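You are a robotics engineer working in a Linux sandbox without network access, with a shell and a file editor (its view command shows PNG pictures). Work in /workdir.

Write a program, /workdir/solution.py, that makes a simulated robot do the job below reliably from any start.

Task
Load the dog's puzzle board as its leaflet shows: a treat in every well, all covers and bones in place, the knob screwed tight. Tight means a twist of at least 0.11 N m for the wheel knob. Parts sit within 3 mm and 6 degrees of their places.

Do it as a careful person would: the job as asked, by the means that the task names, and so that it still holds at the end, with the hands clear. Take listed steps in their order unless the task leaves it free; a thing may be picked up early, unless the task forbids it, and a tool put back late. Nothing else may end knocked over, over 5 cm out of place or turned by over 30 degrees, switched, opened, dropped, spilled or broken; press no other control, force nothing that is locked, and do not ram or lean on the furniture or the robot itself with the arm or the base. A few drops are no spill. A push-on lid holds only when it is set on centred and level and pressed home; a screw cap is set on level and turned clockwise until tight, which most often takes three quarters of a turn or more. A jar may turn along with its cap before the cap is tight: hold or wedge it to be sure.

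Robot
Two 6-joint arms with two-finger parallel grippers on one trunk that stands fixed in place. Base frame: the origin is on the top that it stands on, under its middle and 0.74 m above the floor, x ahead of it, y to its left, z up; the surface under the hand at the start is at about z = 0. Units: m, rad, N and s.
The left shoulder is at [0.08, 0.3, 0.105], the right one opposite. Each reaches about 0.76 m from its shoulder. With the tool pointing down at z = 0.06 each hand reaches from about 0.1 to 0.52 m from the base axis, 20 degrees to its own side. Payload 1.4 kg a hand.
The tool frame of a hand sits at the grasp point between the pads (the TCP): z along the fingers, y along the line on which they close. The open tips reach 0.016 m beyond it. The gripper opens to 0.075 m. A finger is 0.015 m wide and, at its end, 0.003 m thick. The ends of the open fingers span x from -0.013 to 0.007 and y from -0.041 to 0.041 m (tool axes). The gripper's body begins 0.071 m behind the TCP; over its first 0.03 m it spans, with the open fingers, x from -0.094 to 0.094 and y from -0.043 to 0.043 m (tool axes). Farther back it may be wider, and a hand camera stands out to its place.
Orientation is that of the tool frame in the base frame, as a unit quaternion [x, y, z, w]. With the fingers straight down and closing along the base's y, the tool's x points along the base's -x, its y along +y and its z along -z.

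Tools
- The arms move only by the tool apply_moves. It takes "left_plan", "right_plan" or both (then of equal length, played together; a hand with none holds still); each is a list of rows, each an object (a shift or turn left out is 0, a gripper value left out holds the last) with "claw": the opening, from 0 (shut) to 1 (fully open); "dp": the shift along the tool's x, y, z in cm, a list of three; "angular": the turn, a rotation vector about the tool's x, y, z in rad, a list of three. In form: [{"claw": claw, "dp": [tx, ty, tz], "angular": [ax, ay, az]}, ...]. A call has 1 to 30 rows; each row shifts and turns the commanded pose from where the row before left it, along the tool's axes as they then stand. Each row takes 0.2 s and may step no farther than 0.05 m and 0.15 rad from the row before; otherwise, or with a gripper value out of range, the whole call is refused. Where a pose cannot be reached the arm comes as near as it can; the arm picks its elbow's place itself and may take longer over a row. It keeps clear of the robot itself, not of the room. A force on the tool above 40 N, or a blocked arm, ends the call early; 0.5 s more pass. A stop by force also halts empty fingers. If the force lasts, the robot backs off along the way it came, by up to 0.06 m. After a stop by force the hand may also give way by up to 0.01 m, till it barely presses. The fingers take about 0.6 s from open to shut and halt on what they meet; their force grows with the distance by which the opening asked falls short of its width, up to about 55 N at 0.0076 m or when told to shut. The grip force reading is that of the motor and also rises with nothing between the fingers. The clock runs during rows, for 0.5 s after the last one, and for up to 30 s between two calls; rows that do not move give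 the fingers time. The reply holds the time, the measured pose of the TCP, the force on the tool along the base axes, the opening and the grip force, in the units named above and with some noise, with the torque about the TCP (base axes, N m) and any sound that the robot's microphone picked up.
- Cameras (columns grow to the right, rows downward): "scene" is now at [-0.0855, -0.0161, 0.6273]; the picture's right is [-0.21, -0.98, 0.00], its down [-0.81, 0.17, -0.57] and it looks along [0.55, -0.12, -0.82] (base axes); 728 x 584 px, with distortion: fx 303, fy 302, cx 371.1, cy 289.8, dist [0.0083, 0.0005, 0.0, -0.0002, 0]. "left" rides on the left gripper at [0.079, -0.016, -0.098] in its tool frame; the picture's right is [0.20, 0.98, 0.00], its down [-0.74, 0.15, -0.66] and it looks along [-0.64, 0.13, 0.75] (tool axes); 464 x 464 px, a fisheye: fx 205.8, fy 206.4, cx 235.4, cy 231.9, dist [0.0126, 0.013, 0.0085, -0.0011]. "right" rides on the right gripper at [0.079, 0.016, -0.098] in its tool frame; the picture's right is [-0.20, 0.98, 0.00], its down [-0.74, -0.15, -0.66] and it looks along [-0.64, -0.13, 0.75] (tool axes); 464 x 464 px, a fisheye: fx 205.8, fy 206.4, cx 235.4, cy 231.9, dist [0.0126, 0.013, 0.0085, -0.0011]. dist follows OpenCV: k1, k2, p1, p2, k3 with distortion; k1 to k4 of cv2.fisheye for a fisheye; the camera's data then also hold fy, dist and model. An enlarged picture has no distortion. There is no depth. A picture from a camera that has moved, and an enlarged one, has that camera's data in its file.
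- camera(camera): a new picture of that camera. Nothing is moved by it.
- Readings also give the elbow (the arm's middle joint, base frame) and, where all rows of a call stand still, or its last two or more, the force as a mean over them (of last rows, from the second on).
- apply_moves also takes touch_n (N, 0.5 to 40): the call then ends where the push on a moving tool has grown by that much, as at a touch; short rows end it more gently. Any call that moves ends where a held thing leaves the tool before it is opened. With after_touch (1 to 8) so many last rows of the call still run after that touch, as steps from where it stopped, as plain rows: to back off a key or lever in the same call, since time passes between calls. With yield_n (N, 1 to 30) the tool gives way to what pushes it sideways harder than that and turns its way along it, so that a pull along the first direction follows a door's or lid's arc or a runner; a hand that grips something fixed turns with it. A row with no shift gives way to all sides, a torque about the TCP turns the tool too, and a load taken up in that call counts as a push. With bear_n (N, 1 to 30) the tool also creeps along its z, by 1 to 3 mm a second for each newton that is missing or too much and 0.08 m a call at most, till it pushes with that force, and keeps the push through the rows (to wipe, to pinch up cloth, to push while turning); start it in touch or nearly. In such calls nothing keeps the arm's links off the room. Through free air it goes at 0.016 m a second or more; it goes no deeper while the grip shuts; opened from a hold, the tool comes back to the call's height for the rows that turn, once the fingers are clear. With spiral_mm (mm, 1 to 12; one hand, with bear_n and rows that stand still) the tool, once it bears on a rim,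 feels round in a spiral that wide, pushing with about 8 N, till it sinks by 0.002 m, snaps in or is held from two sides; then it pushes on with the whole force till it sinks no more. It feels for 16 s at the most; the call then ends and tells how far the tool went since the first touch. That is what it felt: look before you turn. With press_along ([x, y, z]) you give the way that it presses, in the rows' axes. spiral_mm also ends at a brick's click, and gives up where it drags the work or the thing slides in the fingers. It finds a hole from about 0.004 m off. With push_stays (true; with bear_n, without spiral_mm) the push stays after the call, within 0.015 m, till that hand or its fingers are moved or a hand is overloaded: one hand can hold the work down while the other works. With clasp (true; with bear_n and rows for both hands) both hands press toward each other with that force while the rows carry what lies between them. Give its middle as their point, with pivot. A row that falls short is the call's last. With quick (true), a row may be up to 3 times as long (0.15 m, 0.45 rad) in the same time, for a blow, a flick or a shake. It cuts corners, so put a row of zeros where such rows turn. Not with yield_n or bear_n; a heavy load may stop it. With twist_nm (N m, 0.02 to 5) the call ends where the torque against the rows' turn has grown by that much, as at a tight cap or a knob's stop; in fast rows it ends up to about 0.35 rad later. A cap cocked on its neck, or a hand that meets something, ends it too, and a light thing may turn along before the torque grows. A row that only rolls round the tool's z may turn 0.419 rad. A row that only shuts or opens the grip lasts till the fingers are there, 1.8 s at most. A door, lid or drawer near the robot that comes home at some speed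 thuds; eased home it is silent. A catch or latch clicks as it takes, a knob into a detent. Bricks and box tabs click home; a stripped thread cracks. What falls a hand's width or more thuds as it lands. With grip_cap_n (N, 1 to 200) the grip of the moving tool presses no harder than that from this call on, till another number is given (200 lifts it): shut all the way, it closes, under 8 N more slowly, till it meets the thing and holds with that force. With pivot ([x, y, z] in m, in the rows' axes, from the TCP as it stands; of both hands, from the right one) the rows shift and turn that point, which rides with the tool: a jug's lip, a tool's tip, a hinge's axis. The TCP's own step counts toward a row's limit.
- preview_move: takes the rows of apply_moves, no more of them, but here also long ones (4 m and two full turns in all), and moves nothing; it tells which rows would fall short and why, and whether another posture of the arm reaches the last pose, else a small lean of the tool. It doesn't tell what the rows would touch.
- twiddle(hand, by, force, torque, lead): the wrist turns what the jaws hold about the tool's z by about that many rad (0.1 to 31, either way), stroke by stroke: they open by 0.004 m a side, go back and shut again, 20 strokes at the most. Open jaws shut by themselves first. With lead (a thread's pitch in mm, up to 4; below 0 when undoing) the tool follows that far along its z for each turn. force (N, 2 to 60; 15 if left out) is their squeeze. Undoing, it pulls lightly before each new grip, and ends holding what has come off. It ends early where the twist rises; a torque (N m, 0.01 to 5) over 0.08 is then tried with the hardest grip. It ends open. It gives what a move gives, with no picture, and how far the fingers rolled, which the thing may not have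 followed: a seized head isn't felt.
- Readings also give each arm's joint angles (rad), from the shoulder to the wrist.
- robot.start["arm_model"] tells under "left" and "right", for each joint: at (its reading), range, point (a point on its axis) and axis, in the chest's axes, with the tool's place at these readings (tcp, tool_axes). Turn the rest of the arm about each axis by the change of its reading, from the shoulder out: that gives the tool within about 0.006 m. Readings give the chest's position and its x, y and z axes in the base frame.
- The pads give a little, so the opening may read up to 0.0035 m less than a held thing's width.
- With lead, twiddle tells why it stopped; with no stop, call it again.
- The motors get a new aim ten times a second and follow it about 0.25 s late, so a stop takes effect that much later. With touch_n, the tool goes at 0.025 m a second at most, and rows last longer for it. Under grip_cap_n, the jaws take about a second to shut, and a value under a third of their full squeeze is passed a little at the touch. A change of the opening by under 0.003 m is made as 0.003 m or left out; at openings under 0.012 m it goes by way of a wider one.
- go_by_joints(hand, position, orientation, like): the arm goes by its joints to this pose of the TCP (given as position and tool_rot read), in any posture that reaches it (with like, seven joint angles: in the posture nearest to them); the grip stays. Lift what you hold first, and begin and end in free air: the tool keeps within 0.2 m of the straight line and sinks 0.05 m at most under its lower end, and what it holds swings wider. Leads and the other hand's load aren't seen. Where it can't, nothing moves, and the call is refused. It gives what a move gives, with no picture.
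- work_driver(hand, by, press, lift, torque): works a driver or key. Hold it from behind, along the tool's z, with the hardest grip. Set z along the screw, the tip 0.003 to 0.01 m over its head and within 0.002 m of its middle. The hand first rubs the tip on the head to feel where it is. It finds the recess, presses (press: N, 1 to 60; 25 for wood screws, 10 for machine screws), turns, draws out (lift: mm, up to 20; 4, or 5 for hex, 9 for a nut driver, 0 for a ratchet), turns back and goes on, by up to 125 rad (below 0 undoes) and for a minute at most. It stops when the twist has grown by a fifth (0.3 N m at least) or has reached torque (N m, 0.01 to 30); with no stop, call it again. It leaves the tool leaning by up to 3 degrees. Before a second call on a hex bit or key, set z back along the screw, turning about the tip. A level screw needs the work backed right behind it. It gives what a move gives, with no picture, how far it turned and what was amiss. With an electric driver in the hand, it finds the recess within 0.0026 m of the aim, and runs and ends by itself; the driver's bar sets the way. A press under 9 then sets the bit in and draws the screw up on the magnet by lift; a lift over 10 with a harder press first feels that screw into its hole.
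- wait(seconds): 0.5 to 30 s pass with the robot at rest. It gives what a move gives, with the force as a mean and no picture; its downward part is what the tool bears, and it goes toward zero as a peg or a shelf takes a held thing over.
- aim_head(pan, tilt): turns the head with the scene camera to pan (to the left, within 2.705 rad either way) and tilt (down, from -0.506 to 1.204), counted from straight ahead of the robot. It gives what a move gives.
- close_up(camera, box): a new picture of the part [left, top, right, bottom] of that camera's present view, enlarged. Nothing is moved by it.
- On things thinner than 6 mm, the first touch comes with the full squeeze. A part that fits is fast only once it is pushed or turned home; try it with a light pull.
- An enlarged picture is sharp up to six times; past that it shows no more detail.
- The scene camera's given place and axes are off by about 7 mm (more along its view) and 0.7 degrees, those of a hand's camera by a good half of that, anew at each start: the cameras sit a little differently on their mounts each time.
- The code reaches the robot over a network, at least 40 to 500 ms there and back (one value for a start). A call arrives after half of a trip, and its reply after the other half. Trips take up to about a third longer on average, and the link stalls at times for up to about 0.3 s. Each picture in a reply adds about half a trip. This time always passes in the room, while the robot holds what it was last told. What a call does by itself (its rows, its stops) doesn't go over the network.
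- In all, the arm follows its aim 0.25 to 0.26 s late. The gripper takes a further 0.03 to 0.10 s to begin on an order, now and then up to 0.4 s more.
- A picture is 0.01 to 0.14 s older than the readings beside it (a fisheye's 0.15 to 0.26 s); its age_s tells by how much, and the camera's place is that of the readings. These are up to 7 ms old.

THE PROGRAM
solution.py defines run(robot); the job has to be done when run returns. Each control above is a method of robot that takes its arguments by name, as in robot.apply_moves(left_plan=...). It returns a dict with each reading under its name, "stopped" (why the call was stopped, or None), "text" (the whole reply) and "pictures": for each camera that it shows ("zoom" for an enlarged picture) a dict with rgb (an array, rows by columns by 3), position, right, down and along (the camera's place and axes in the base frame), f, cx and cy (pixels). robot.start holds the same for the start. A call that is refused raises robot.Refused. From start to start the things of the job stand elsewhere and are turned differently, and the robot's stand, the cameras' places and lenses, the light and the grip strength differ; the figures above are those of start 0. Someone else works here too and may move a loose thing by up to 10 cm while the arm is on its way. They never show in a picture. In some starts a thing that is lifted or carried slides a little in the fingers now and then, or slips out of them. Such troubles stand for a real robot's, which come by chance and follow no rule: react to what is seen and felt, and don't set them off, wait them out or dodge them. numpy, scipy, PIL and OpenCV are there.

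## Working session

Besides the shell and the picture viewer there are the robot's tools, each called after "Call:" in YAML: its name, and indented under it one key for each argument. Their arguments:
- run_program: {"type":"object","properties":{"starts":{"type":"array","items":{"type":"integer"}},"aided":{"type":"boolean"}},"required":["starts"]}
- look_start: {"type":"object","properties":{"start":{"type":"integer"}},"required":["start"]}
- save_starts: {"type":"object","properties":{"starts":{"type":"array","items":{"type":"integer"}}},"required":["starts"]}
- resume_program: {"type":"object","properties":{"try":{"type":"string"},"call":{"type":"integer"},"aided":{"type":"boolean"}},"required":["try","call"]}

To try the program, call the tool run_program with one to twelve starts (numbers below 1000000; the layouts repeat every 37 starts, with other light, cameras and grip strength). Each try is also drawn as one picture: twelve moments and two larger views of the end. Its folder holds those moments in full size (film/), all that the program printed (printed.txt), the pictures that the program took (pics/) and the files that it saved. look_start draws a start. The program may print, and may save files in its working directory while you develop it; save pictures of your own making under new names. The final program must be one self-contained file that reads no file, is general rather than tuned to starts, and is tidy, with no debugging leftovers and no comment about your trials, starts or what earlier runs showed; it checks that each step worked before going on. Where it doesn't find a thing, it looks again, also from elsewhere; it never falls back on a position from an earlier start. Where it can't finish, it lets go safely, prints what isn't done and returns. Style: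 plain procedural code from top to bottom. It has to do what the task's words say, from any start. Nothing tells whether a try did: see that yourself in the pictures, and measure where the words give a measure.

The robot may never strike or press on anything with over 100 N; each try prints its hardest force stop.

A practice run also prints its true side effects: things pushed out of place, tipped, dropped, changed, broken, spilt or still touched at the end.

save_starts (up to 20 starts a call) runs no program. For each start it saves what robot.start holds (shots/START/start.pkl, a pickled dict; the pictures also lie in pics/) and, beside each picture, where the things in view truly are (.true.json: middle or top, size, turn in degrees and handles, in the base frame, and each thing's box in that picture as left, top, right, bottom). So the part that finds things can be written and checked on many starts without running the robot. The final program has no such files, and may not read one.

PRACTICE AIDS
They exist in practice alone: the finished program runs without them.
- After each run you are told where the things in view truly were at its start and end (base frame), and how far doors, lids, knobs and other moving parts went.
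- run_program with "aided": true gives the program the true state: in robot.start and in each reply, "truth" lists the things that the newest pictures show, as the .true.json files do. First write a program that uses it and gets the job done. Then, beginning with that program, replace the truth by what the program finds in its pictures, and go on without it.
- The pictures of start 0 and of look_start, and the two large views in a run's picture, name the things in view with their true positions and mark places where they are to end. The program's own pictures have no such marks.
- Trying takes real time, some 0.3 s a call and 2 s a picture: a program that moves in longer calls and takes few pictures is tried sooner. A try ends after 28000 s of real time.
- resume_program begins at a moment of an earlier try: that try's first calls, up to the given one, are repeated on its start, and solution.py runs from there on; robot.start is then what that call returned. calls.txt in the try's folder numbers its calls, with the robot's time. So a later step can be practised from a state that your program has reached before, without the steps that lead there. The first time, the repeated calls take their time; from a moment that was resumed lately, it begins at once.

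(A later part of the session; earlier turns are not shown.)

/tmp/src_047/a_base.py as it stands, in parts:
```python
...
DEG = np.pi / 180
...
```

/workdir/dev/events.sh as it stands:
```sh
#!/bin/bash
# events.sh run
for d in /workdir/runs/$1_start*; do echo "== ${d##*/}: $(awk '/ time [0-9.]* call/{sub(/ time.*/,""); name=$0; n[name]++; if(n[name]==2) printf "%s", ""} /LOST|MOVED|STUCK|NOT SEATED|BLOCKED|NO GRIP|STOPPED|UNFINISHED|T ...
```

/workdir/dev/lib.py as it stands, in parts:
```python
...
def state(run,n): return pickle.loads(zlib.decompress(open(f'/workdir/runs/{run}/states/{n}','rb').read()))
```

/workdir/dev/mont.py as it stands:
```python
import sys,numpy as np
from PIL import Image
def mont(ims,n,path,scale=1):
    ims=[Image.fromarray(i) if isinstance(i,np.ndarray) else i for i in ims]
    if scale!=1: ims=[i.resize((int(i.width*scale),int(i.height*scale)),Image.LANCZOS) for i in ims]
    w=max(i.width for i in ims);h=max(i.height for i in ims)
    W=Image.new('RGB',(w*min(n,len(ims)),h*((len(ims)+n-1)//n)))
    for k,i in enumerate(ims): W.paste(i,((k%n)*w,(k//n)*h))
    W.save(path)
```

Call:
run_program:
  starts: [329813,426325,896681,204370,513181,320109,291585,777706,156795,311992,124054,152823]
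  aided: true

```text
start 329813: the program ran to its end; ended at 1346 s after 731 calls; force stops 0; side effects: none; picture: runs/047_start329813/film.png
truly, at the start (base frame, m): puzzle board middle [0.248, -0.089, 0.033], turned 83.0 degrees; dog treat middle [0.363, 0.247, 0.01], turned -64.0 degrees; dog treat middle [0.394, 0.293, 0.01], turned -41.0 degrees; dog treat middle [0.37, 0.342, 0.01], turned -18.0 degrees; dog treat middle [0.315, 0.346, 0.01], turned 5.0 degrees; dog treat middle [0.284, 0.301, 0.01], turned 28.0 degrees; dog treat middle [0.308, 0.251, 0.01], turned 51.0 degrees; dog treat middle [0.339, 0.297, 0.01], turned 74.0 degrees; puzzle wheel middle [0.467, -0.399, 0.011], turned 146.0 degrees; hiding cup middle [0.446, -0.065, 0.021], turned -50.0 degrees; hiding cup middle [0.518, 0.124, 0.021], turned 177.0 degrees; puzzle slider middle [0.439, 0.105, 0.014], turned -106.0 degrees; locking bone middle [0.258, -0.47, 0.011], turned 11.0 degrees; puzzle slider middle [0.495, -0.143, 0.014], turned -14.0 degrees; locking bone middle [0.221, -0.321, 0.011], turned 175.0 degrees; wheel knob middle [0.416, -0.173, 0.011], turned 6.0 degrees
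truly, at the end (base frame, m): puzzle board middle [0.248, -0.09, 0.033], turned 83.0 degrees; puzzle wheel middle [0.237, -0.181, 0.044], turned 84.0 degrees; hiding cup middle [0.207, -0.078, 0.047], turned -48.0 degrees; hiding cup middle [0.291, -0.087, 0.047], turned 140.0 degrees; puzzle slider middle [0.236, 0.038, 0.04], turned -97.0 degrees; locking bone middle [0.283, -0.025, 0.037], turned 83.0 degrees; puzzle slider middle [0.229, -0.018, 0.04], turned 83.0 degrees; locking bone middle [0.289, 0.033, 0.037], turned -97.0 degrees; wheel knob middle [0.238, -0.181, 0.066], turned 10.0 degrees

start 426325: the program ran to its end; ended at 1289 s after 718 calls; force stops 0; side effects: none; picture: runs/047_start426325/film.png
truly, at the start (base frame, m): puzzle board middle [0.344, -0.072, 0.033], turned -89.0 degrees; dog treat middle [0.479, 0.185, 0.01], turned -88.0 degrees; dog treat middle [0.526, 0.214, 0.01], turned -65.0 degrees; dog treat middle [0.524, 0.269, 0.01], turned -42.0 degrees; dog treat middle [0.476, 0.295, 0.01], turned -19.0 degrees; dog treat middle [0.429, 0.266, 0.01], turned 4.0 degrees; dog treat middle [0.431, 0.211, 0.01], turned 27.0 degrees; dog treat middle [0.478, 0.24, 0.01], turned 50.0 degrees; puzzle wheel middle [0.587, -0.388, 0.011], turned -174.0 degrees; hiding cup middle [0.487, -0.042, 0.021], turned 104.0 degrees; hiding cup middle [0.497, -0.2, 0.021], turned -27.0 degrees; puzzle slider middle [0.202, -0.22, 0.014], turned 75.0 degrees; locking bone middle [0.352, -0.31, 0.011], turned -71.0 degrees; puzzle slider middle [0.259, -0.401, 0.014], turned -86.0 degrees; locking bone middle [0.438, -0.371, 0.011], turned 177.0 degrees; wheel knob middle [0.334, -0.445, 0.011], turned -160.0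 degrees
truly, at the end (base frame, m): puzzle board middle [0.344, -0.072, 0.033], turned -89.0 degrees; dog treat middle [0.371, -0.196, 0.018], turned -154.0 degrees; puzzle wheel middle [0.343, 0.02, 0.044], turned -88.0 degrees; hiding cup middle [0.302, -0.081, 0.047], turned 106.0 degrees; hiding cup middle [0.386, -0.079, 0.047], turned -24.0 degrees; puzzle slider middle [0.372, -0.139, 0.04], turned 91.0 degrees; locking bone middle [0.321, -0.198, 0.037], turned -89.0 degrees; puzzle slider middle [0.373, -0.198, 0.04], turned -89.0 degrees; locking bone middle [0.319, -0.14, 0.037], turned -89.0 degrees; wheel knob middle [0.343, 0.02, 0.066], turned -78.0 degrees

start 896681: the program ran to its end; ended at 1314 s after 687 calls; force stops 0; side effects: none; picture: runs/047_start896681/film.png
truly, at the start (base frame, m): puzzle board middle [0.386, 0.148, 0.033], turned -94.0 degrees; dog treat middle [0.467, 0.423, 0.01], turned -84.0 degrees; dog treat middle [0.512, 0.455, 0.01], turned -61.0 degrees; dog treat middle [0.506, 0.509, 0.01], turned -38.0 degrees; dog treat middle [0.456, 0.532, 0.01], turned -15.0 degrees; dog treat middle [0.411, 0.5, 0.01], turned 8.0 degrees; dog treat middle [0.417, 0.445, 0.01], turned 31.0 degrees; dog treat middle [0.462, 0.477, 0.01], turned 54.0 degrees; puzzle wheel middle [0.416, -0.234, 0.011], turned 165.0 degrees; hiding cup middle [0.538, 0.204, 0.021], turned -13.0 degrees; hiding cup middle [0.212, 0.241, 0.021], turned 0.0 degrees; puzzle slider middle [0.489, -0.097, 0.014], turned 165.0 degrees; locking bone middle [0.195, -0.156, 0.011], turned -21.0 degrees; puzzle slider middle [0.367, -0.073, 0.014], turned -96.0 degrees; locking bone middle [0.259, -0.262, 0.011], turned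 161.0 degrees; wheel knob middle [0.153, 0.019, 0.011], turned 22.0 degrees
truly, at the end (base frame, m): puzzle board middle [0.385, 0.148, 0.033], turned -94.0 degrees; puzzle wheel middle [0.392, 0.239, 0.044], turned -94.0 degrees; hiding cup middle [0.343, 0.142, 0.047], turned -17.0 degrees; hiding cup middle [0.426, 0.137, 0.047], turned 71.0 degrees; puzzle slider middle [0.403, 0.021, 0.04], turned 86.0 degrees; locking bone middle [0.354, 0.081, 0.037], turned -94.0 degrees; puzzle slider middle [0.408, 0.078, 0.04], turned -94.0 degrees; locking bone middle [0.351, 0.024, 0.037], turned -93.0 degrees; wheel knob middle [0.391, 0.24, 0.066], turned -42.0 degrees

start 204370: the program ran to its end; ended at 1012 s after 630 calls; force stops 0; side effects: none; picture: runs/047_start204370/film.png
truly, at the start (base frame, m): puzzle board middle [0.215, -0.071, 0.033], turned -82.0 degrees; dog treat middle [0.413, 0.185, 0.01], turned -86.0 degrees; dog treat middle [0.459, 0.215, 0.01], turned -63.0 degrees; dog treat middle [0.455, 0.27, 0.01], turned -40.0 degrees; dog treat middle [0.406, 0.294, 0.01], turned -17.0 degrees; dog treat middle [0.36, 0.264, 0.01], turned 6.0 degrees; dog treat middle [0.364, 0.209, 0.01], turned 29.0 degrees; dog treat middle [0.41, 0.24, 0.01], turned 52.0 degrees; puzzle wheel middle [0.483, -0.429, 0.011], turned -60.0 degrees; hiding cup middle [0.199, 0.195, 0.021], turned -14.0 degrees; hiding cup middle [0.594, 0.305, 0.021], turned 40.0 degrees; puzzle slider middle [0.411, -0.117, 0.014], turned 149.0 degrees; locking bone middle [0.382, -0.238, 0.011], turned 154.0 degrees; puzzle slider middle [0.345, -0.368, 0.014], turned 64.0 degrees; locking bone middle [0.235, -0.387, 0.011], turned 34.0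 degrees; wheel knob middle [0.503, -0.226, 0.011], turned -170.0 degrees
truly, at the end (base frame, m): puzzle board middle [0.215, -0.071, 0.033], turned -82.0 degrees; dog treat middle [0.259, -0.191, 0.018], turned -116.0 degrees; dog treat middle [0.249, -0.134, 0.018], turned -35.0 degrees; puzzle wheel middle [0.201, 0.02, 0.044], turned -82.0 degrees; hiding cup middle [0.257, -0.072, 0.047], turned 3.0 degrees; hiding cup middle [0.175, -0.086, 0.047], turned -2.0 degrees; puzzle slider middle [0.251, -0.134, 0.04], turned 98.0 degrees; locking bone middle [0.198, -0.141, 0.037], turned -82.0 degrees; puzzle slider middle [0.26, -0.193, 0.04], turned 98.0 degrees; locking bone middle [0.206, -0.2, 0.037], turned -82.0 degrees; wheel knob middle [0.202, 0.02, 0.066], turned -171.0 degrees

start 513181: the program ran to its end; ended at 1352 s after 769 calls; force stops 0; side effects: none; picture: runs/047_start513181/film.png
truly, at the start (base frame, m): puzzle board middle [0.364, -0.066, 0.033], turned -90.0 degrees; dog treat middle [0.452, 0.202, 0.01], turned -69.0 degrees; dog treat middle [0.486, 0.245, 0.01], turned -46.0 degrees; dog treat middle [0.467, 0.296, 0.01], turned -23.0 degrees; dog treat middle [0.412, 0.304, 0.01], turned 0.0 degrees; dog treat middle [0.378, 0.261, 0.01], turned 23.0 degrees; dog treat middle [0.398, 0.21, 0.01], turned 46.0 degrees; dog treat middle [0.432, 0.253, 0.01], turned 69.0 degrees; puzzle wheel middle [0.229, -0.335, 0.011], turned 17.0 degrees; hiding cup middle [0.259, 0.194, 0.021], turned -96.0 degrees; hiding cup middle [0.508, -0.303, 0.021], turned 135.0 degrees; puzzle slider middle [0.212, -0.126, 0.014], turned 62.0 degrees; locking bone middle [0.411, -0.315, 0.011], turned 35.0 degrees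; puzzle slider middle [0.286, -0.502, 0.014], turned 17.0 degrees; locking bone middle [0.401, -0.475, 0.011], turned 70.0 degrees; wheel knob middle [0.53, -0.174, 0.011], turned -160.0 degrees
truly, at the end (base frame, m): puzzle board middle [0.363, -0.066, 0.033], turned -90.0 degrees; dog treat middle [0.391, -0.191, 0.018], turned -109.0 degrees; dog treat middle [0.391, -0.136, 0.018], turned 90.0 degrees; puzzle wheel middle [0.363, 0.025, 0.044], turned -88.0 degrees; hiding cup middle [0.322, -0.075, 0.047], turned 105.0 degrees; hiding cup middle [0.405, -0.075, 0.047], turned 166.0 degrees; puzzle slider middle [0.391, -0.134, 0.04], turned -90.0 degrees; locking bone middle [0.337, -0.134, 0.037], turned 91.0 degrees; puzzle slider middle [0.391, -0.193, 0.04], turned 90.0 degrees; locking bone middle [0.338, -0.192, 0.037], turned -90.0 degrees; wheel knob middle [0.363, 0.026, 0.066], turned -169.0 degrees

start 320109: the program ran to its end; ended at 1126 s after 685 calls; force stops 0; side effects: none; picture: runs/047_start320109/film.png
truly, at the start (base frame, m): puzzle board middle [0.368, -0.036, 0.033], turned -92.0 degrees; dog treat middle [0.4, 0.205, 0.01], turned -90.0 degrees; dog treat middle [0.448, 0.232, 0.01], turned -67.0 degrees; dog treat middle [0.448, 0.287, 0.01], turned -44.0 degrees; dog treat middle [0.4, 0.315, 0.01], turned -21.0 degrees; dog treat middle [0.352, 0.287, 0.01], turned 2.0 degrees; dog treat middle [0.352, 0.232, 0.01], turned 25.0 degrees; dog treat middle [0.4, 0.26, 0.01], turned 48.0 degrees; puzzle wheel middle [0.545, -0.392, 0.011], turned 116.0 degrees; hiding cup middle [0.224, 0.168, 0.021], turned 105.0 degrees; hiding cup middle [0.531, 0.1, 0.021], turned -71.0 degrees; puzzle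 slider middle [0.224, -0.21, 0.014], turned -137.0 degrees; locking bone middle [0.205, 0.003, 0.011], turned 4.0 degrees; puzzle slider middle [0.337, -0.393, 0.014], turned 15.0 degrees; locking bone middle [0.266, -0.306, 0.011], turned -147.0 degrees; wheel knob middle [0.235, -0.093, 0.011], turned -90.0 degrees
truly, at the end (base frame, m): puzzle board middle [0.368, -0.035, 0.033], turned -91.0 degrees; dog treat middle [0.391, -0.103, 0.018], turned 143.0 degrees; dog treat middle [0.391, -0.163, 0.018], turned 116.0 degrees; puzzle wheel middle [0.37, 0.057, 0.044], turned -88.0 degrees; hiding cup middle [0.409, -0.045, 0.047], turned 64.0 degrees; hiding cup middle [0.326, -0.043, 0.047], turned -112.0 degrees; puzzle slider middle [0.393, -0.105, 0.04], turned 89.0 degrees; locking bone middle [0.339, -0.103, 0.037], turned 89.0 degrees; puzzle slider middle [0.391, -0.163, 0.04], turned 88.0 degrees; locking bone middle [0.337, -0.16, 0.037], turned -91.0 degrees; wheel knob middle [0.37, 0.057, 0.066], turned -91.0 degrees

start 291585: the program ran to its end; ended at 1266 s after 666 calls; force stops 0; side effects: none; picture: runs/047_start291585/film.png
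truly, at the start (base frame, m): puzzle board middle [0.244, -0.037, 0.033], turned -5.0 degrees; dog treat middle [0.426, 0.161, 0.01], turned -102.0 degrees; dog treat middle [0.478, 0.178, 0.01], turned -79.0 degrees; dog treat middle [0.489, 0.232, 0.01], turned -56.0 degrees; dog treat middle [0.448, 0.269, 0.01], turned -33.0 degrees; dog treat middle [0.396, 0.251, 0.01], turned -10.0 degrees; dog treat middle [0.385, 0.198, 0.01], turned 13.0 degrees; dog treat middle [0.437, 0.215, 0.01], turned 36.0 degrees; puzzle wheel middle [0.359, -0.503, 0.011], turned -89.0 degrees; hiding cup middle [0.521, -0.013, 0.021], turned 175.0 degrees; hiding cup middle [0.485, -0.212, 0.021], turned -1.0 degrees; puzzle slider middle [0.584, -0.439, 0.014], turned 64.0 degrees; locking bone middle [0.297, -0.352, 0.011], turned 7.0 degrees; puzzle slider middle [0.326, -0.224, 0.014], turned 77.0 degrees; locking bone middle [0.228, -0.433, 0.011], turned -21.0 degrees; wheel knob middle [0.481, -0.276, 0.011], turned 110.0 degrees
truly, at the end (base frame, m): puzzle board middle [0.243, -0.037, 0.033], turned -5.0 degrees; dog treat middle [0.37, -0.023, 0.018], turned 12.0 degrees; dog treat middle [0.249, -0.077, 0.018], turned -51.0 degrees; dog treat middle [0.255, 0.004, 0.018], turned -68.0 degrees; dog treat middle [0.313, -0.018, 0.018], turned 62.0 degrees; puzzle wheel middle [0.152, -0.028, 0.044], turned -5.0 degrees; hiding cup middle [0.248, -0.079, 0.047], turned 179.0 degrees; hiding cup middle [0.256, 0.005, 0.047], turned 4.0 degrees; puzzle slider middle [0.372, -0.022, 0.04], turned 175.0 degrees; locking bone middle [0.309, -0.069, 0.037], turned -6.0 degrees; puzzle slider middle [0.314, -0.016, 0.04], turned 175.0 degrees; locking bone middle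 [0.366, -0.076, 0.037], turned -6.0 degrees; wheel knob middle [0.152, -0.028, 0.066], turned 137.0 degrees

start 777706: the program ran to its end; ended at 1029 s after 680 calls; force stops 0; side effects: none; picture: runs/047_start777706/film.png
truly, at the start (base frame, m): puzzle board middle [0.275, -0.045, 0.033], turned 0.0 degrees; dog treat middle [0.352, 0.241, 0.01], turned -105.0 degrees; dog treat middle [0.405, 0.255, 0.01], turned -82.0 degrees; dog treat middle [0.419, 0.309, 0.01], turned -59.0 degrees; dog treat middle [0.379, 0.347, 0.01], turned -36.0 degrees; dog treat middle [0.326, 0.333, 0.01], turned -13.0 degrees; dog treat middle [0.312, 0.28, 0.01], turned 10.0 degrees; dog treat middle [0.366, 0.294, 0.01], turned 33.0 degrees; puzzle wheel middle [0.489, -0.422, 0.011], turned 82.0 degrees; hiding cup middle [0.531, 0.295, 0.021], turned 108.0 degrees; hiding cup middle [0.286, 0.128, 0.021], turned 179.0 degrees; puzzle slider middle [0.251, -0.481, 0.014], turned -146.0 degrees; locking bone middle [0.291, -0.399, 0.011], turned -180.0 degrees; puzzle slider middle [0.285, -0.28, 0.014], turned -94.0 degrees; locking bone middle [0.195, -0.375, 0.011], turned 171.0 degrees; wheel knob middle [0.267, -0.197, 0.011], turned 4.0 degrees
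truly, at the end (base frame, m): puzzle board middle [0.275, -0.045, 0.033], turned 0.0 degrees; dog treat middle [0.342, -0.02, 0.018], turned -138.0 degrees; puzzle wheel middle [0.183, -0.045, 0.044], turned 0.0 degrees; hiding cup middle [0.283, -0.088, 0.047], turned 48.0 degrees; hiding cup middle [0.284, -0.004, 0.047], turned 180.0 degrees; puzzle slider middle [0.401, -0.018, 0.04], turned 180.0 degrees; locking bone middle [0.343, -0.072, 0.037], turned 180.0 degrees; puzzle slider middle [0.343, -0.018, 0.04], turned 0.0 degrees; locking bone middle [0.402, -0.072, 0.037], turned 0.0 degrees; wheel knob middle [0.183, -0.045, 0.066], turned 28.0 degrees

start 156795: the program ran to its end; ended at 1598 s after 820 calls; force stops 0; side effects: none; picture: runs/047_start156795/film.png
truly, at the start (base frame, m): puzzle board middle [0.333, 0.073, 0.033], turned -93.0 degrees; dog treat middle [0.271, 0.339, 0.01], turned -113.0 degrees; dog treat middle [0.326, 0.346, 0.01], turned -90.0 degrees; dog treat middle [0.348, 0.397, 0.01], turned -67.0 degrees; dog treat middle [0.315, 0.441, 0.01], turned -44.0 degrees; dog treat middle [0.26, 0.434, 0.01], turned -21.0 degrees; dog treat middle [0.238, 0.383, 0.01], turned 2.0 degrees; dog treat middle [0.293, 0.39, 0.01], turned 25.0 degrees; puzzle wheel middle [0.265, -0.332, 0.011], turned 122.0 degrees; hiding cup middle [0.498, 0.1, 0.021], turned 18.0 degrees; hiding cup middle [0.482, -0.007, 0.021], turned -90.0 degrees; puzzle slider middle [0.193, -0.132, 0.014], turned -9.0 degrees; locking bone middle [0.446, -0.222, 0.011], turned -141.0 degrees; puzzle slider middle [0.17, 0.047, 0.014], turned 13.0 degrees; locking bone middle [0.51, -0.117, 0.011], turned -19.0 degrees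; wheel knob middle [0.486, -0.324, 0.011], turned 112.0 degrees
truly, at the end (base frame, m): puzzle board middle [0.334, 0.072, 0.033], turned -93.0 degrees; dog treat middle [0.289, 0.067, 0.018], turned -70.0 degrees; dog treat middle [0.351, -0.054, 0.018], turned 120.0 degrees; dog treat middle [0.356, 0.003, 0.018], turned -136.0 degrees; puzzle wheel middle [0.339, 0.164, 0.044], turned -93.0 degrees; hiding cup middle [0.375, 0.061, 0.047], turned 2.0 degrees; hiding cup middle [0.291, 0.067, 0.047], turned -67.0 degrees; puzzle slider middle [0.354, -0.054, 0.04], turned -93.0 degrees; locking bone middle [0.303, 0.007, 0.037], turned -93.0 degrees; puzzle slider middle [0.357, 0.004, 0.04], turned -93.0 degrees; locking bone middle [0.3, -0.051, 0.037], turned 87.0 degrees; wheel knob middle [0.339, 0.164, 0.066], turned -161.0 degrees

start 311992: the program ran to its end; ended at 1175 s after 658 calls; force stops 0; side effects: none; picture: runs/047_start311992/film.png
truly, at the start (base frame, m): puzzle board middle [0.31, -0.033, 0.033], turned -86.0 degrees; dog treat middle [0.332, 0.214, 0.01], turned -89.0 degrees; dog treat middle [0.379, 0.242, 0.01], turned -66.0 degrees; dog treat middle [0.378, 0.297, 0.01], turned -43.0 degrees; dog treat middle [0.33, 0.324, 0.01], turned -20.0 degrees; dog treat middle [0.283, 0.296, 0.01], turned 3.0 degrees; dog treat middle [0.284, 0.241, 0.01], turned 26.0 degrees; dog treat middle [0.331, 0.269, 0.01], turned 49.0 degrees; puzzle wheel middle [0.486, -0.29, 0.011], turned -177.0 degrees; hiding cup middle [0.467, 0.05, 0.021], turned 118.0 degrees; hiding cup middle [0.449, -0.044, 0.021], turned 85.0 degrees; puzzle slider middle [0.361, -0.373, 0.014], turned -85.0 degrees; locking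 bone middle [0.349, -0.302, 0.011], turned -140.0 degrees; puzzle slider middle [0.291, -0.488, 0.014], turned -124.0 degrees; locking bone middle [0.244, -0.362, 0.011], turned 56.0 degrees; wheel knob middle [0.528, -0.044, 0.011], turned 83.0 degrees
truly, at the end (base frame, m): puzzle board middle [0.31, -0.032, 0.033], turned -86.0 degrees; dog treat middle [0.345, -0.155, 0.018], turned -126.0 degrees; dog treat middle [0.34, -0.098, 0.018], turned -103.0 degrees; dog treat middle [0.268, -0.043, 0.018], turned 46.0 degrees; puzzle wheel middle [0.303, 0.059, 0.044], turned -86.0 degrees; hiding cup middle [0.352, -0.036, 0.047], turned 96.0 degrees; hiding cup middle [0.268, -0.044, 0.047], turned 82.0 degrees; puzzle slider middle [0.342, -0.097, 0.04], turned -86.0 degrees; locking bone middle [0.287, -0.102, 0.037], turned -85.0 degrees; puzzle slider middle [0.346, -0.155, 0.04], turned -85.0 degrees; locking bone middle [0.293, -0.159, 0.037], turned -85.0 degrees; wheel knob middle [0.303, 0.06, 0.066], turned 96.0 degrees

start 124054: the program ran to its end; ended at 1396 s after 775 calls; force stops 0; side effects: none; picture: runs/047_start124054/film.png
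truly, at the start (base frame, m): puzzle board middle [0.36, 0.26, 0.033], turned -90.0 degrees; dog treat middle [0.352, 0.527, 0.01], turned -101.0 degrees; dog treat middle [0.404, 0.545, 0.01], turned -78.0 degrees; dog treat middle [0.415, 0.599, 0.01], turned -55.0 degrees; dog treat middle [0.373, 0.635, 0.01], turned -32.0 degrees; dog treat middle [0.321, 0.617, 0.01], turned -9.0 degrees; dog treat middle [0.311, 0.563, 0.01], turned 14.0 degrees; dog treat middle [0.363, 0.581, 0.01], turned 37.0 degrees; puzzle wheel middle [0.515, -0.115, 0.011], turned -90.0 degrees; hiding cup middle [0.209, 0.135, 0.021], turned 159.0 degrees; hiding cup middle [0.504, 0.273, 0.021], turned 87.0 degrees; puzzle slider middle [0.329, -0.176, 0.014], turned -54.0 degrees; locking bone middle [0.117, -0.034, 0.011], turned 96.0 degrees; puzzle slider middle [0.523, 0.022, 0.014], turned -176.0 degrees; locking bone middle [0.402, -0.007, 0.011], turned 173.0 degrees; wheel knob middle [0.529, 0.413, 0.011], turned -115.0 degrees
truly, at the end (base frame, m): puzzle board middle [0.36, 0.26, 0.033], turned -90.0 degrees; puzzle wheel middle [0.36, 0.352, 0.044], turned -90.0 degrees; hiding cup middle [0.403, 0.252, 0.047], turned 159.0 degrees; hiding cup middle [0.318, 0.253, 0.047], turned 87.0 degrees; puzzle slider middle [0.387, 0.193, 0.04], turned 90.0 degrees; locking bone middle [0.334, 0.192, 0.037], turned 90.0 degrees; puzzle slider middle [0.387, 0.134, 0.04], turned -90.0 degrees; locking bone middle [0.332, 0.134, 0.037], turned 90.0 degrees; wheel knob middle [0.36, 0.352, 0.066], turned -62.0 degrees

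start 152823: the program ran to its end; ended at 1245 s after 705 calls; force stops 0; side effects: none; picture: runs/047_start152823/film.png
truly, at the start (base frame, m): puzzle board middle [0.195, -0.016, 0.033], turned 104.0 degrees; dog treat middle [0.462, 0.333, 0.01], turned -64.0 degrees; dog treat middle [0.493, 0.379, 0.01], turned -41.0 degrees; dog treat middle [0.469, 0.428, 0.01], turned -18.0 degrees; dog treat middle [0.415, 0.432, 0.01], turned 5.0 degrees; dog treat middle [0.384, 0.387, 0.01], turned 28.0 degrees; dog treat middle [0.408, 0.337, 0.01], turned 51.0 degrees; dog treat middle [0.439, 0.383, 0.01], turned 74.0 degrees; puzzle wheel middle [0.511, -0.317, 0.011], turned -66.0 degrees; hiding cup middle [0.464, 0.172, 0.021], turned -74.0 degrees; hiding cup middle [0.245, 0.231, 0.021], turned 11.0 degrees; puzzle slider middle [0.424, 0.076, 0.014], turned 102.0 degrees; locking bone middle [0.241, -0.245, 0.011], turned -72.0 degrees; puzzle slider middle [0.401, -0.122, 0.014], turned -125.0 degrees; locking bone middle [0.513, 0.082, 0.011], turned 124.0 degrees; wheel knob middle [0.368, 0.006, 0.011], turned 49.0 degrees
truly, at the end (base frame, m): puzzle board middle [0.195, -0.015, 0.033], turned 104.0 degrees; puzzle wheel middle [0.217, -0.105, 0.044], turned 105.0 degrees; hiding cup middle [0.235, 0.002, 0.047], turned -72.0 degrees; hiding cup middle [0.152, -0.017, 0.047], turned 14.0 degrees; puzzle slider middle [0.153, 0.044, 0.04], turned 104.0 degrees; locking bone middle [0.205, 0.057, 0.037], turned -77.0 degrees; puzzle slider middle [0.139, 0.102, 0.04], turned -76.0 degrees; locking bone middle [0.191, 0.114, 0.037], turned 104.0 degrees; wheel knob middle [0.217, -0.105, 0.066], turned 53.0 degrees
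```

```bash
cd /workdir; dev/events.sh 047 120 | grep -v "torque grew"; cat dev/ends.py
```

```text
== 047_start124054: 
   treat 6: MOVED treat [-51. 7.62 0.09]
   treat 6: BLOCKED [ -1.13 -2.76 -13.5 ] [1.4, 1.6, 5.3] [146.69]
   treat 6: NO GRIP treat
   wheel: STOPPED apply_moves 530.6 stopped in row 20 (right hand): the held thing left the tool; the commanded pose is now the m
   wheel: LOST wheel 0.0 [232.42 -0.77 27.86]
   wheel: STOPPED apply_moves 566.0 stopped in row 8 (left hand): the held thing left the tool; the commanded pose is now the mea
   wheel: LOST wheel 0.0 [321.95 147.57 89.85]
   rounds: wheel x3 slider 1 x2 treat 6 x3 treat 7 x2
== 047_start152823: 
   knob: SHORT 546.2 3 ['right hand out of reach, approached as far as the arm can: row 1 (row 1: joint 6 at its end (1 is at th
   knob: SHORT 547.1 3 ['right hand out of reach, approached as far as the arm can: row 1 (row 1: joint 6 at its end (1 is at th
   knob: SHORT 611.6 3 ['right hand out of reach, approached as far as the arm can: row 1 (row 1: joint 6 at its end (1 is at th
   knob: SHORT 612.6 3 ['right hand out of reach, approached as far as the arm can: row 1 (row 1: joint 6 at its end (1 is at th
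   knob: SHORT 643.0 3 ['right hand out of reach, approached as far as the arm can: row 1 (row 1: joint 6 at its end (1 is at th
   knob: SHORT 643.9 3 ['right hand out of reach, approached as far as the arm can: row 1 (row 1: joint 6 at its end (1 is at th
   knob: SHORT 644.9 3 ['right hand out of reach, approached as far as the arm can: row 1 (row 1: joint 6 at its end (1 is at th
   knob: SHORT 677.0 3 ['right hand out of reach, approached as far as the arm can: row 1 (row 1: joint 6 at its end (1 is at th
   knob: SHORT 678.0 3 ['right hand out of reach, approached as far as the arm can: row 1 (row 1: joint 6 at its end (1 is at th
   knob: SHORT 709.0 3 ['right hand out of reach, approached as far as the arm can: row 1 (row 1: joint 6 at its end (1 is at th
   knob: SHORT 709.9 3 ['right hand out of reach, approached as far as the arm can: row 1 (row 1: joint 6 at its end (1 is at th
   knob: SHORT 742.3 3 ['right hand out of reach, approached as far as the arm can: row 1 (row 1: joint 6 at its end (1 is at th
   knob: SHORT 743.2 3 ['right hand out of reach, approached as far as the arm can: row 1 (row 1: joint 6 at its end (1 is at th
   knob: SHORT 774.6 3 ['right hand out of reach, approached as far as the arm can: row 1 (row 1: joint 6 at its end (1 is at th
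   knob: SHORT 775.6 3 ['right hand out of reach, approached as far as the arm can: row 1 (row 1: joint 6 at its end (1 is at th
   knob: SHORT 807.9 3 ['right hand out of reach, approached as far as the arm can: row 1 (row 1: joint 6 at its end (1 is at th
   knob: SHORT 808.8 3 ['right hand out of reach, approached as far as the arm can: row 1 (row 1: joint 6 at its end (1 is at th
   knob: SHORT 809.8 3 ['right hand out of reach, approached as far as the arm can: row 1 (row 1: joint 6 at its end (1 is at th
   knob: SHORT 841.0 3 ['right hand out of reach, approached as far as the arm can: row 1 (row 1: joint 6 at its end (1 is at th
   knob: SHORT 842.0 3 ['right hand out of reach, approached as far as the arm can: row 1 (row 1: joint 6 at its end (1 is at th
   knob: SHORT 857.4 3 ['right hand out of reach, approached as far as the arm can: row 1 (row 1: joint 6 at its end (1 is at th
   knob: SHORT 858.4 3 ['right hand out of reach, approached as far as the arm can: row 1 (row 1: joint 6 at its end (1 is at th
   rounds:
== 047_start156795: 
   treat 7: NO GRIP treat
   treat 7: MOVED treat [ 34.44 -37.08 0.65]
   wheel: STOPPED apply_moves 532.2 stopped in row 6 (right hand): the held thing left the tool; the commanded pose is now the me
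   wheel: LOST wheel 0.0 [ 256.02 -338.68 39.93]
   slider 1: STUCK slider 1
   rounds: wheel x3 knob x2 treat 7 x3
== 047_start204370: 
   rounds:
== 047_start291585: 
   treat 3: MOVED treat [-12.7 26.88 1.07]
   rounds: treat 3 x2
== 047_start311992: 
   rounds:
== 047_start320109: 
   treat 4: MOVED treat [ 46.49 -26.22 2.46]
   rounds: treat 4 x2 treat 7 x2
== 047_start329813: 
   rounds: bone 2 x2 treat 2 x2
== 047_start426325: 
   rounds: treat 6 x2 treat 7 x2
== 047_start513181: 
   treat 2: MOVED treat [31.04 41.98 2.47]
   bone 2: STOPPED apply_moves 1287.3 stopped in row 8 (right hand): the held thing left the tool; the commanded pose is now the m
   bone 2: LOST bone 0.0 [ 329.21 -190.54 52.46]
   rounds: bone 2 x2 treat 2 x2 treat 6 x2 treat 7 x2
== 047_start777706: 
   treat 5: MOVED treat [50.51 13.59 1.92]
   rounds: bone 2 x2 treat 5 x2
== 047_start896681: 
   rounds: bone 1 x2 wheel x2
import re,sys,numpy as np
P={'wheel':[(-92,0,44)],'knob':[(-92,0,66)],'cup':[(8,42,47),(8,-42,47)],'slider':[(68,26.5,40),(126,26.5,40)],'bone':[(68,-27,37),(126,-27,37)]}
for line in open(sys.argv[1]):
    n,rest=line.split(':',1)
    it=[(m[0],np.array([float(v) for v in m[1].split(',')])*1000,float(m[2])) for m in re.findall(r'(\w+) \[([^\]]+)\] (-?\d+)',rest)]
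    _,b,yaw=it[0]; a=np.radians(yaw); R=np.array([[np.cos(a),-np.sin(a)],[np.sin(a),np.cos(a)]])
    L=[(k,np.r_[(p-b)[:2]@R,p[2]],(y-yaw)) for k,p,y in it[1:]]
    out=[];used=set()
    for k,p,y in L:
        j=int(np.argmin([np.linalg.norm(p-q) for q in P[k]])); used.add((k,j))
        per={'wheel':360,'slider':180,'bone':180}.get(k)
        out.append((np.linalg.norm(p-P[k][j]),abs((y+per/2)%per-per/2) if per else 0,k))
    print(n,'places',len(used),'worst mm %.1f (%s)'%(max(out)[0],max(out)[2]),'worst deg',max(o[1] for o in out))
```

```bash
cd /workdir && diff -rq src /tmp/src_047; cat runs/047_start*/printed.txt | head; grep -h "^END\|UNFINISHED" runs/047_start*/log.txt; echo; awk '/^treat 6 time/{f=1} /^treat 7 time/{f=0} f' runs/047_start124054/log.txt | grep -v "^      board\|spot .* scene" | cut -c1-190 | head -60
```

```text
END 1388.7 99.6
END 1238.8 82.92
END 1588.4 99.72
END 1008.5 66.73
END 1257.3 66.41
END 1168.2 67.61
END 1120.7 74.23
END 1339.7 80.76
END 1281.6 69.05
END 1345.7 75.07
END 1025.6 72.44
END 1305.6 76.21

treat 6 time 357.2 call 200
  plan treat left 0.82 tilt 0.0 turn 130.0 from [413.81 602.44   5.04] via False
    travel left risk 0.0 height 0.09 in 0.0
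      miss [-0.61 -2.03 -0.58] [ 0.08 -0.66  1.42 -0.71  0.57  0.23]
    spot treat left [358.81 611.44] 4.0 fit 0.98 vs [-1.2, 5.1, 1.1, 0.0]
   MOVED treat [-51.     7.62   0.09]
  board from head 0.98
  survey board vs [0.7, 3.9, 0.0, 0.2] tray [360. 585.] 78.0
        [ spot 115 ]
    tumbled treat on its side scene 0.9 2.06 vs [-3.3, 2.1, 2.4, 40.3]
  walls (np.float64(-0.6799999999999999), np.float64(0.7500000000000013))
  survey found {'treat': 7, 'wheel': 1, 'knob': 1, 'cup': 2, 'slider': 2, 'bone': 2}
treat 6 time 374.4 call 218
  plan treat left 0.82 tilt 0.0 turn -0.0 from [362.81 610.06   5.13] via False
    travel left risk 0.0 height 0.06 in 0.0
      miss [ 1.24 -0.04  5.56] [-0.14 -0.61 -0.29  0.12 -0.1  -0.18]
    spot treat left [365.81 611.06] 4.0 fit 1.0 vs [-0.9, 5.7, 0.8, 0.0]
    near look 0.98 [-1.04 -0.3   0.05] vs [-2.0, 5.4, 0.8, 0.0]
      settle [0.82 1.18 6.96] [-0.57 -0.38  0.07]
      settle [0.31 1.58 6.54] [-0.45 -0.49 -0.04]
   BLOCKED [ -1.13  -2.76 -13.5 ] [1.4, 1.6, 5.3] [146.69]
   NO GRIP treat
treat 6 time 402.2 call 227
  plan treat left 0.82 tilt 0.0 turn -70.0 from [363.08 610.66   4.76] via False
    travel left risk 0.0 height 0.08 in 0.0
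      miss [-0.32  0.24 -3.77] [ 0.18  1.21 -1.15  1.04  0.32  0.12]
    spot treat left [366.08 605.66] 4.0 fit 0.99 vs [0.3, 4.3, 0.8, 0.0]
    near look 0.98 [-0.15  0.32  0.97] vs [0.2, 4.6, 1.7, 0.0]
      settle [-0.01  0.02  2.44] [-0.01  0.19  0.12]
      settle [0.68 0.9  1.76] [-0.26  0.24  0.01]
      settle [-1.01 -1.87 -2.25] [ 0.03 -0.13  0.02]
    gripped 20.1 6.2
    travel left risk 0.0 height 0.08 in 0.0
      miss [-0.11 -1.19  2.51] [-0.26 -0.21 -0.29  0.3  -0.15 -0.14]
      held 0.91 [-0.32 -0.17  0.01  0.04 -0.1  -0.  ]
     miss [ 0.83 -1.35 17.22 -0.02 -0.08 -0.03]
      settle [-1.42  0.15  0.9 ] [ 0.    0.03 -0.13]
      settle [-0.81  0.35 -0.81] [ 0.17  0.03 -0.13]
      held 0.83 [-0.03  0.03  0.01 -0.02 -0.29 -0.  ]
     miss [-0.64 -1.04 -0.66 -0.23 -0.07 -0.05]
      settle [ 1.93 -1.36  1.29] [-0.23 -0.32 -0.11]
      settle [ 1.37  0.31 -0.48] [-0.05  0.    0.3 ]
     check left treat 6 0.89 [-0.67  1.47  0.01  0.05 -0.   -0.  ] vs [0.9, 4.3, 0.2, 0.0]
```

```bash
cd /workdir && awk '/^treat 7 time/{f=1} /^audit time/{f=0} f' runs/047_start156795/log.txt | grep -v "^      board\|spot .* scene" | cut -c1-190 | head -30; echo ....; awk '/^slider 1 time/{f=1} /^slider 2 time/{f=0} f' runs/047_start156795/log.txt | grep -v "^      board\|settle\|spot .* scene" | cut -c1-170 | head -70
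```

```text
treat 7 time 415.7 call 230
  plan treat left 1.26 tilt 8.0 turn 10.0 from [329.97 432.48   2.59] via False
    travel left risk 0.0 height 0.08 in 0.0
      miss [-2.05 -2.    2.16] [-0.25 -0.74  0.37  0.29 -0.22 -0.35]
    spot treat left [332.97 431.48] 4.0 fit 0.99 vs [14.2, -11.1, 1.5, 0.0]
    near look 0.0 [-1.95 -6.13 -2.86] vs [-22.7, 18.7, -1.4, 0.0]
        [ near 127 ]
   NO GRIP treat
treat 7 time 428.8 call 236
  plan treat left 1.26 tilt 8.0 turn -40.0 from [329.24 429.87   5.5 ] via False
    travel left risk 0.0 height 0.08 in 0.0
      miss [1.21 1.32 3.47] [ 0.07 -0.12 -0.67  0.41 -0.13 -0.11]
    spot treat left [368.24 388.87] 4.0 fit 0.99 vs [13.7, -12.2, 2.2, 0.0]
   MOVED treat [ 34.44 -37.08   0.65]
  board from head 0.97
  survey board vs [3.8, -10.4, 0.0, -1.8] tray [305. 380.] 66.0
  walls (np.float64(-0.765), np.float64(0.5400000000000011))
  survey found {'treat': 7, 'wheel': 1, 'knob': 1, 'cup': 2, 'slider': 2, 'bone': 2}
treat 7 time 440.2 call 251
  plan treat left 1.23 tilt 8.0 turn 110.0 from [363.69 392.79   6.15] via False
    travel left risk 2.92 height 0.06 in 0.5
      miss [ 0.27 -2.76 -1.2 ] [-0.4  -0.18  0.51 -0.39  0.19 -0.22]
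    spot treat left [360.69 397.79] 4.0 fit 0.98 vs [12.4, -11.0, 1.3, 0.0]
    near look 0.97 [0.17 0.29 0.57] vs [12.6, -10.7, 1.9, 0.0]
      settle [ 0.64 -0.21 -0.1 ] [-0.    0.01  0.01]
    gripped 20.5 7.4
    travel left risk 0.0 height 0.09 in 0.0
      miss [ 1.69  3.98 -0.4 ] [ 0.42 -0.61  1.16 -0.47 -0.13  0.24]
      held 0.94 [-0.5   0.08 -0.3   0.04 -0.33  0.  ]
     miss [-0.52 -5.58 13.92  1.34  2.86  0.39]
....
slider 1 time 1254.0 call 617
  plan slider right 0.13 tilt 0.0 turn 80.0 from [171.26  41.52   2.25] via False
    travel right risk 0.0 height 0.06 in 0.0
      miss [0.59 1.46 3.13] [-0.01  0.21 -1.04  0.68  0.12  0.29]
    spot slider right [173.26  40.52] 0.0 fit 0.99 vs [2.7, -5.3, 0.9, -1.9]
    near look 1.0 [ 0.17 -0.67  0.47] vs [2.9, -5.9, 1.4, -2.0]
    gripped 15.8 18.3
    travel right risk 0.0 height 0.12 in 0.0
      miss [1.44 2.02 4.87] [-0.09  0.15 -1.3   0.67 -0.4  -0.51]
      held 0.99 [-0.37 -0.47 -0.52  0.21 -0.55 -0.29]
     miss [-2.04  0.49 18.8   0.72  0.58  0.11]
      held 0.99 [-0.29 -0.01  0.    0.11 -0.7   0.12]
     miss [ 0.42  1.33  0.64  0.67 -0.04 -0.05]
      held 0.98 [ 0.08  0.01 -0.1  -0.03  0.42 -0.05]
     miss [ 0.04 -0.71 -1.22 -0.67 -0.13  0.33]
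      held 0.99 [-0.07 -0.06 -0.03  0.09 -0.36  0.03]
     miss [ 0.33 -0.2   1.41  0.3   0.16 -0.19]
      pressed [ 0.79  2.18 11.9 ] [1.9, 0.3, 4.0]
      held 0.96 [ 0.02  0.2   0.47 -0.13 -0.34 -0.05]
     miss [-3.84  1.57  7.96  0.84  0.36  0.01]
      pressed [-2.18 -1.08 12.19] [-1.8, -1.8, 5.1]
      held search 0.54 0.99
      held 0.99 [-0.05 -0.01  1.63 -3.4  -0.99  0.54]
     miss [ 1.83 -2.94  6.51  0.5  -2.59  1.49]
      pressed [ 2.    4.22 13.39] [1.2, 0.3, 6.9]
      held 0.91 [ 0.12  1.38 -0.29  0.66  0.37 -1.07]
     miss [-4.64  2.89  5.27  0.79  1.67 -0.07]
      pressed [-1.08 -0.94 12.08] [-0.9, -3.5, 6.2]
      held search 0.44 1.0
      held 1.0 [ 0.17  0.67  0.16  5.61  0.73 -0.64]
     miss [-1.37  0.15  4.2   0.74  6.68 -0.86]
   STUCK slider 1
      held 0.98 [-0.19 -0.13  0.15  0.46 -0.66 -0.02]
     miss [-1.96  0.56  2.8   1.45  6.95 -0.93]
      held 0.99 [ 0.18 -0.15 -0.43  0.49 -0.09  0.12]
     miss [-0.47  0.35 -0.51  0.28  0.48  0.15]
      held 0.98 [ 0.05 -0.    0.03  0.18  0.26  0.05]
     miss [-0.11  0.5  -0.8   0.06  0.45  0.18]
      pressed [-0.19  0.44  5.88] [2.5, 1.7, 3.0]
      held search 0.52 0.96
      held 0.96 [ 1.01 -0.55 -1.55 -0.97 -0.54 -0.15]
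     miss [ 0.17 -1.18  0.09 -0.15  0.09  0.02]
      pressed [-1.44  1.07  1.36] [-1.9, -0.5, 0.0]
      pressed [0.19 0.41 0.82] [-1.6, -0.3, -0.5]
      pressed [-1.59  1.4   0.87] [0.3, 0.6, 0.9]
      pressed [-0.42 -0.07  0.51] [-2.0, -1.2, 0.4]
      pressed [-0.16  0.66  0.74] [-2.1, -1.0, -1.3]
      pressed [-2.62  0.8   1.02] [-3.6, -1.7, 0.7]
     slid 57.4 of 55.23
     covers 0.76 [-0.01  0.77  0.18  0.18  0.    2.03]
     check right slider 1 1.0 [0. 0. 0. 0. 0. 0.] vs [1.7, -12.2, 0.4, -2.0]
```

```bash
cd /workdir && awk '/^knob time/{f=1} /^audit time/{f=0} f' runs/047_start152823/log.txt | grep -v "^      board\|spot .* scene" | cut -c1-230 | sed -n '1p;2p;28,50p'; python -c "
import sys; sys.path.insert(0,'dev')
from lib import *
import os
r='047_start152823'; S=state(r,sorted(int(x) for x in os.listdir(f'runs/{r}/states'))[0]); print(S['errors']['right'][:6]/DEG)"; grep -h "stroke" runs/047_start*/log.txt | grep -v None | cut -c1-70
```

```text
knob time 497.1 call 306
  plan knob right 0.0 tilt 0.0 turn -0.0 from [357.92  -1.13  -0.74] via False
   SHORT 547.1 3 ['right hand out of reach, approached as far as the arm can: row 1 (row 1: joint 6 at its end (1 is at the shoulder); short by 0.003 m and 0.052 rad)']
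      settle [-2.21 -0.39 -0.01] [0.11 0.22 3.29]
     stroke 240 of 245 turns 0.85 felt 0.03 None [-0.9, -1.9, -0.4] vs [-16.0, -4.1, -0.0, 0.0]
      settle [-0.71  0.2   0.07] [-0.25  0.43  3.34]
     stroke 240 of 245 turns 1.51 felt 0.05 None [-1.4, -1.8, -0.8] vs [-16.8, -3.6, -0.4, 0.0]
      settle [-0.58 -1.1   0.49] [0.   0.31 3.71]
   SHORT 611.6 3 ['right hand out of reach, approached as far as the arm can: row 1 (row 1: joint 6 at its end (1 is at the shoulder); short by 0.002 m and 0.052 rad)']
      settle [-1.43 -1.32  0.19] [-0.01  0.32  3.59]
   SHORT 612.6 3 ['right hand out of reach, approached as far as the arm can: row 1 (row 1: joint 6 at its end (1 is at the shoulder); short by 0.003 m and 0.052 rad)']
      settle [-1.17 -1.51  0.09] [0.   0.32 3.59]
     stroke 240 of 245 turns 2.18 felt 0.03 None [-0.9, -1.5, -0.1] vs [-16.4, -4.2, -0.4, 0.0]
   SHORT 643.0 3 ['right hand out of reach, approached as far as the arm can: row 1 (row 1: joint 6 at its end (1 is at the shoulder); short by 0.001 m and 0.052 rad)']
      settle [ 0.28 -0.45  1.3 ] [-0.08  0.07  3.84]
   SHORT 643.9 3 ['right hand out of reach, approached as far as the arm can: row 1 (row 1: joint 6 at its end (1 is at the shoulder); short by 0.001 m and 0.07 rad)']
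      settle [-0.95 -0.92  0.04] [-0.21  0.08  3.73]
   SHORT 644.9 3 ['right hand out of reach, approached as far as the arm can: row 1 (row 1: joint 6 at its end (1 is at the shoulder); short by 0.002 m and 0.052 rad)']
      settle [-0.86 -0.92 -0.05] [-0.21  0.08  3.73]
     stroke 240 of 245 turns 2.85 felt 0.05 None [-1.2, -1.3, 0.4] vs [-17.3, -2.5, -0.4, 0.0]
      settle [ 0.64 -1.72  0.44] [-0.09  0.18  4.05]
   SHORT 677.0 3 ['right hand out of reach, approached as far as the arm can: row 1 (row 1: joint 6 at its end (1 is at the shoulder); short by 0.001 m and 0.07 rad)']
      settle [-0.24 -1.09  0.4 ] [-0.12  0.31  3.82]
   SHORT 678.0 3 ['right hand out of reach, approached as far as the arm can: row 1 (row 1: joint 6 at its end (1 is at the shoulder); short by 0.001 m and 0.07 rad)']
      settle [-1.05 -0.54  0.41] [-0.24  0.31  3.47]
[-1.86  0.04  1.31  3.01 -1.92 -3.39]
     stroke 5 of 60 turns 6.06 felt 0.27 0.24 [0.5, 0.4, 0.5] vs [0.8,
     stroke 25 of 60 turns 6.43 felt 0.36 0.24 [0.3, -0.5, 1.3] vs [-1
     stroke 10 of 60 turns 6.04 felt 0.4 0.25 [-2.1, -0.4, -1.1] vs [4
     stroke 20 of 60 turns 6.29 felt 0.27 0.24 [0.3, -0.7, 0.0] vs [-9
     stroke 5 of 60 turns 6.14 felt 0.29 0.25 [0.2, -0.2, 0.7] vs [-6.
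     stroke 5 of 60 turns 6.08 felt 0.22 0.21 [0.8, 2.5, 1.0] vs [-4.2
     stroke 15 of 60 turns 6.1 felt 0.29 0.26 [-0.6, 0.4, -0.5] vs [4.
     stroke 5 of 60 turns 6.06 felt 0.34 0.24 [-0.8, -0.3, -0.5] vs [1
     stroke 5 of 60 turns 6.04 felt 0.35 0.25 [-0.6, 0.3, -0.6] vs [-6
     stroke 10 of 60 turns 6.06 felt 0.29 0.25 [-0.6, -1.2, -0.8] vs [
     stroke 5 of 60 turns 6.06 felt 0.34 0.24 [-2.2, -1.7, 0.1] vs [-1
     stroke 5 of 60 turns 6.03 felt 0.41 0.25 [-1.9, -0.7, 0.0] vs [9.
```

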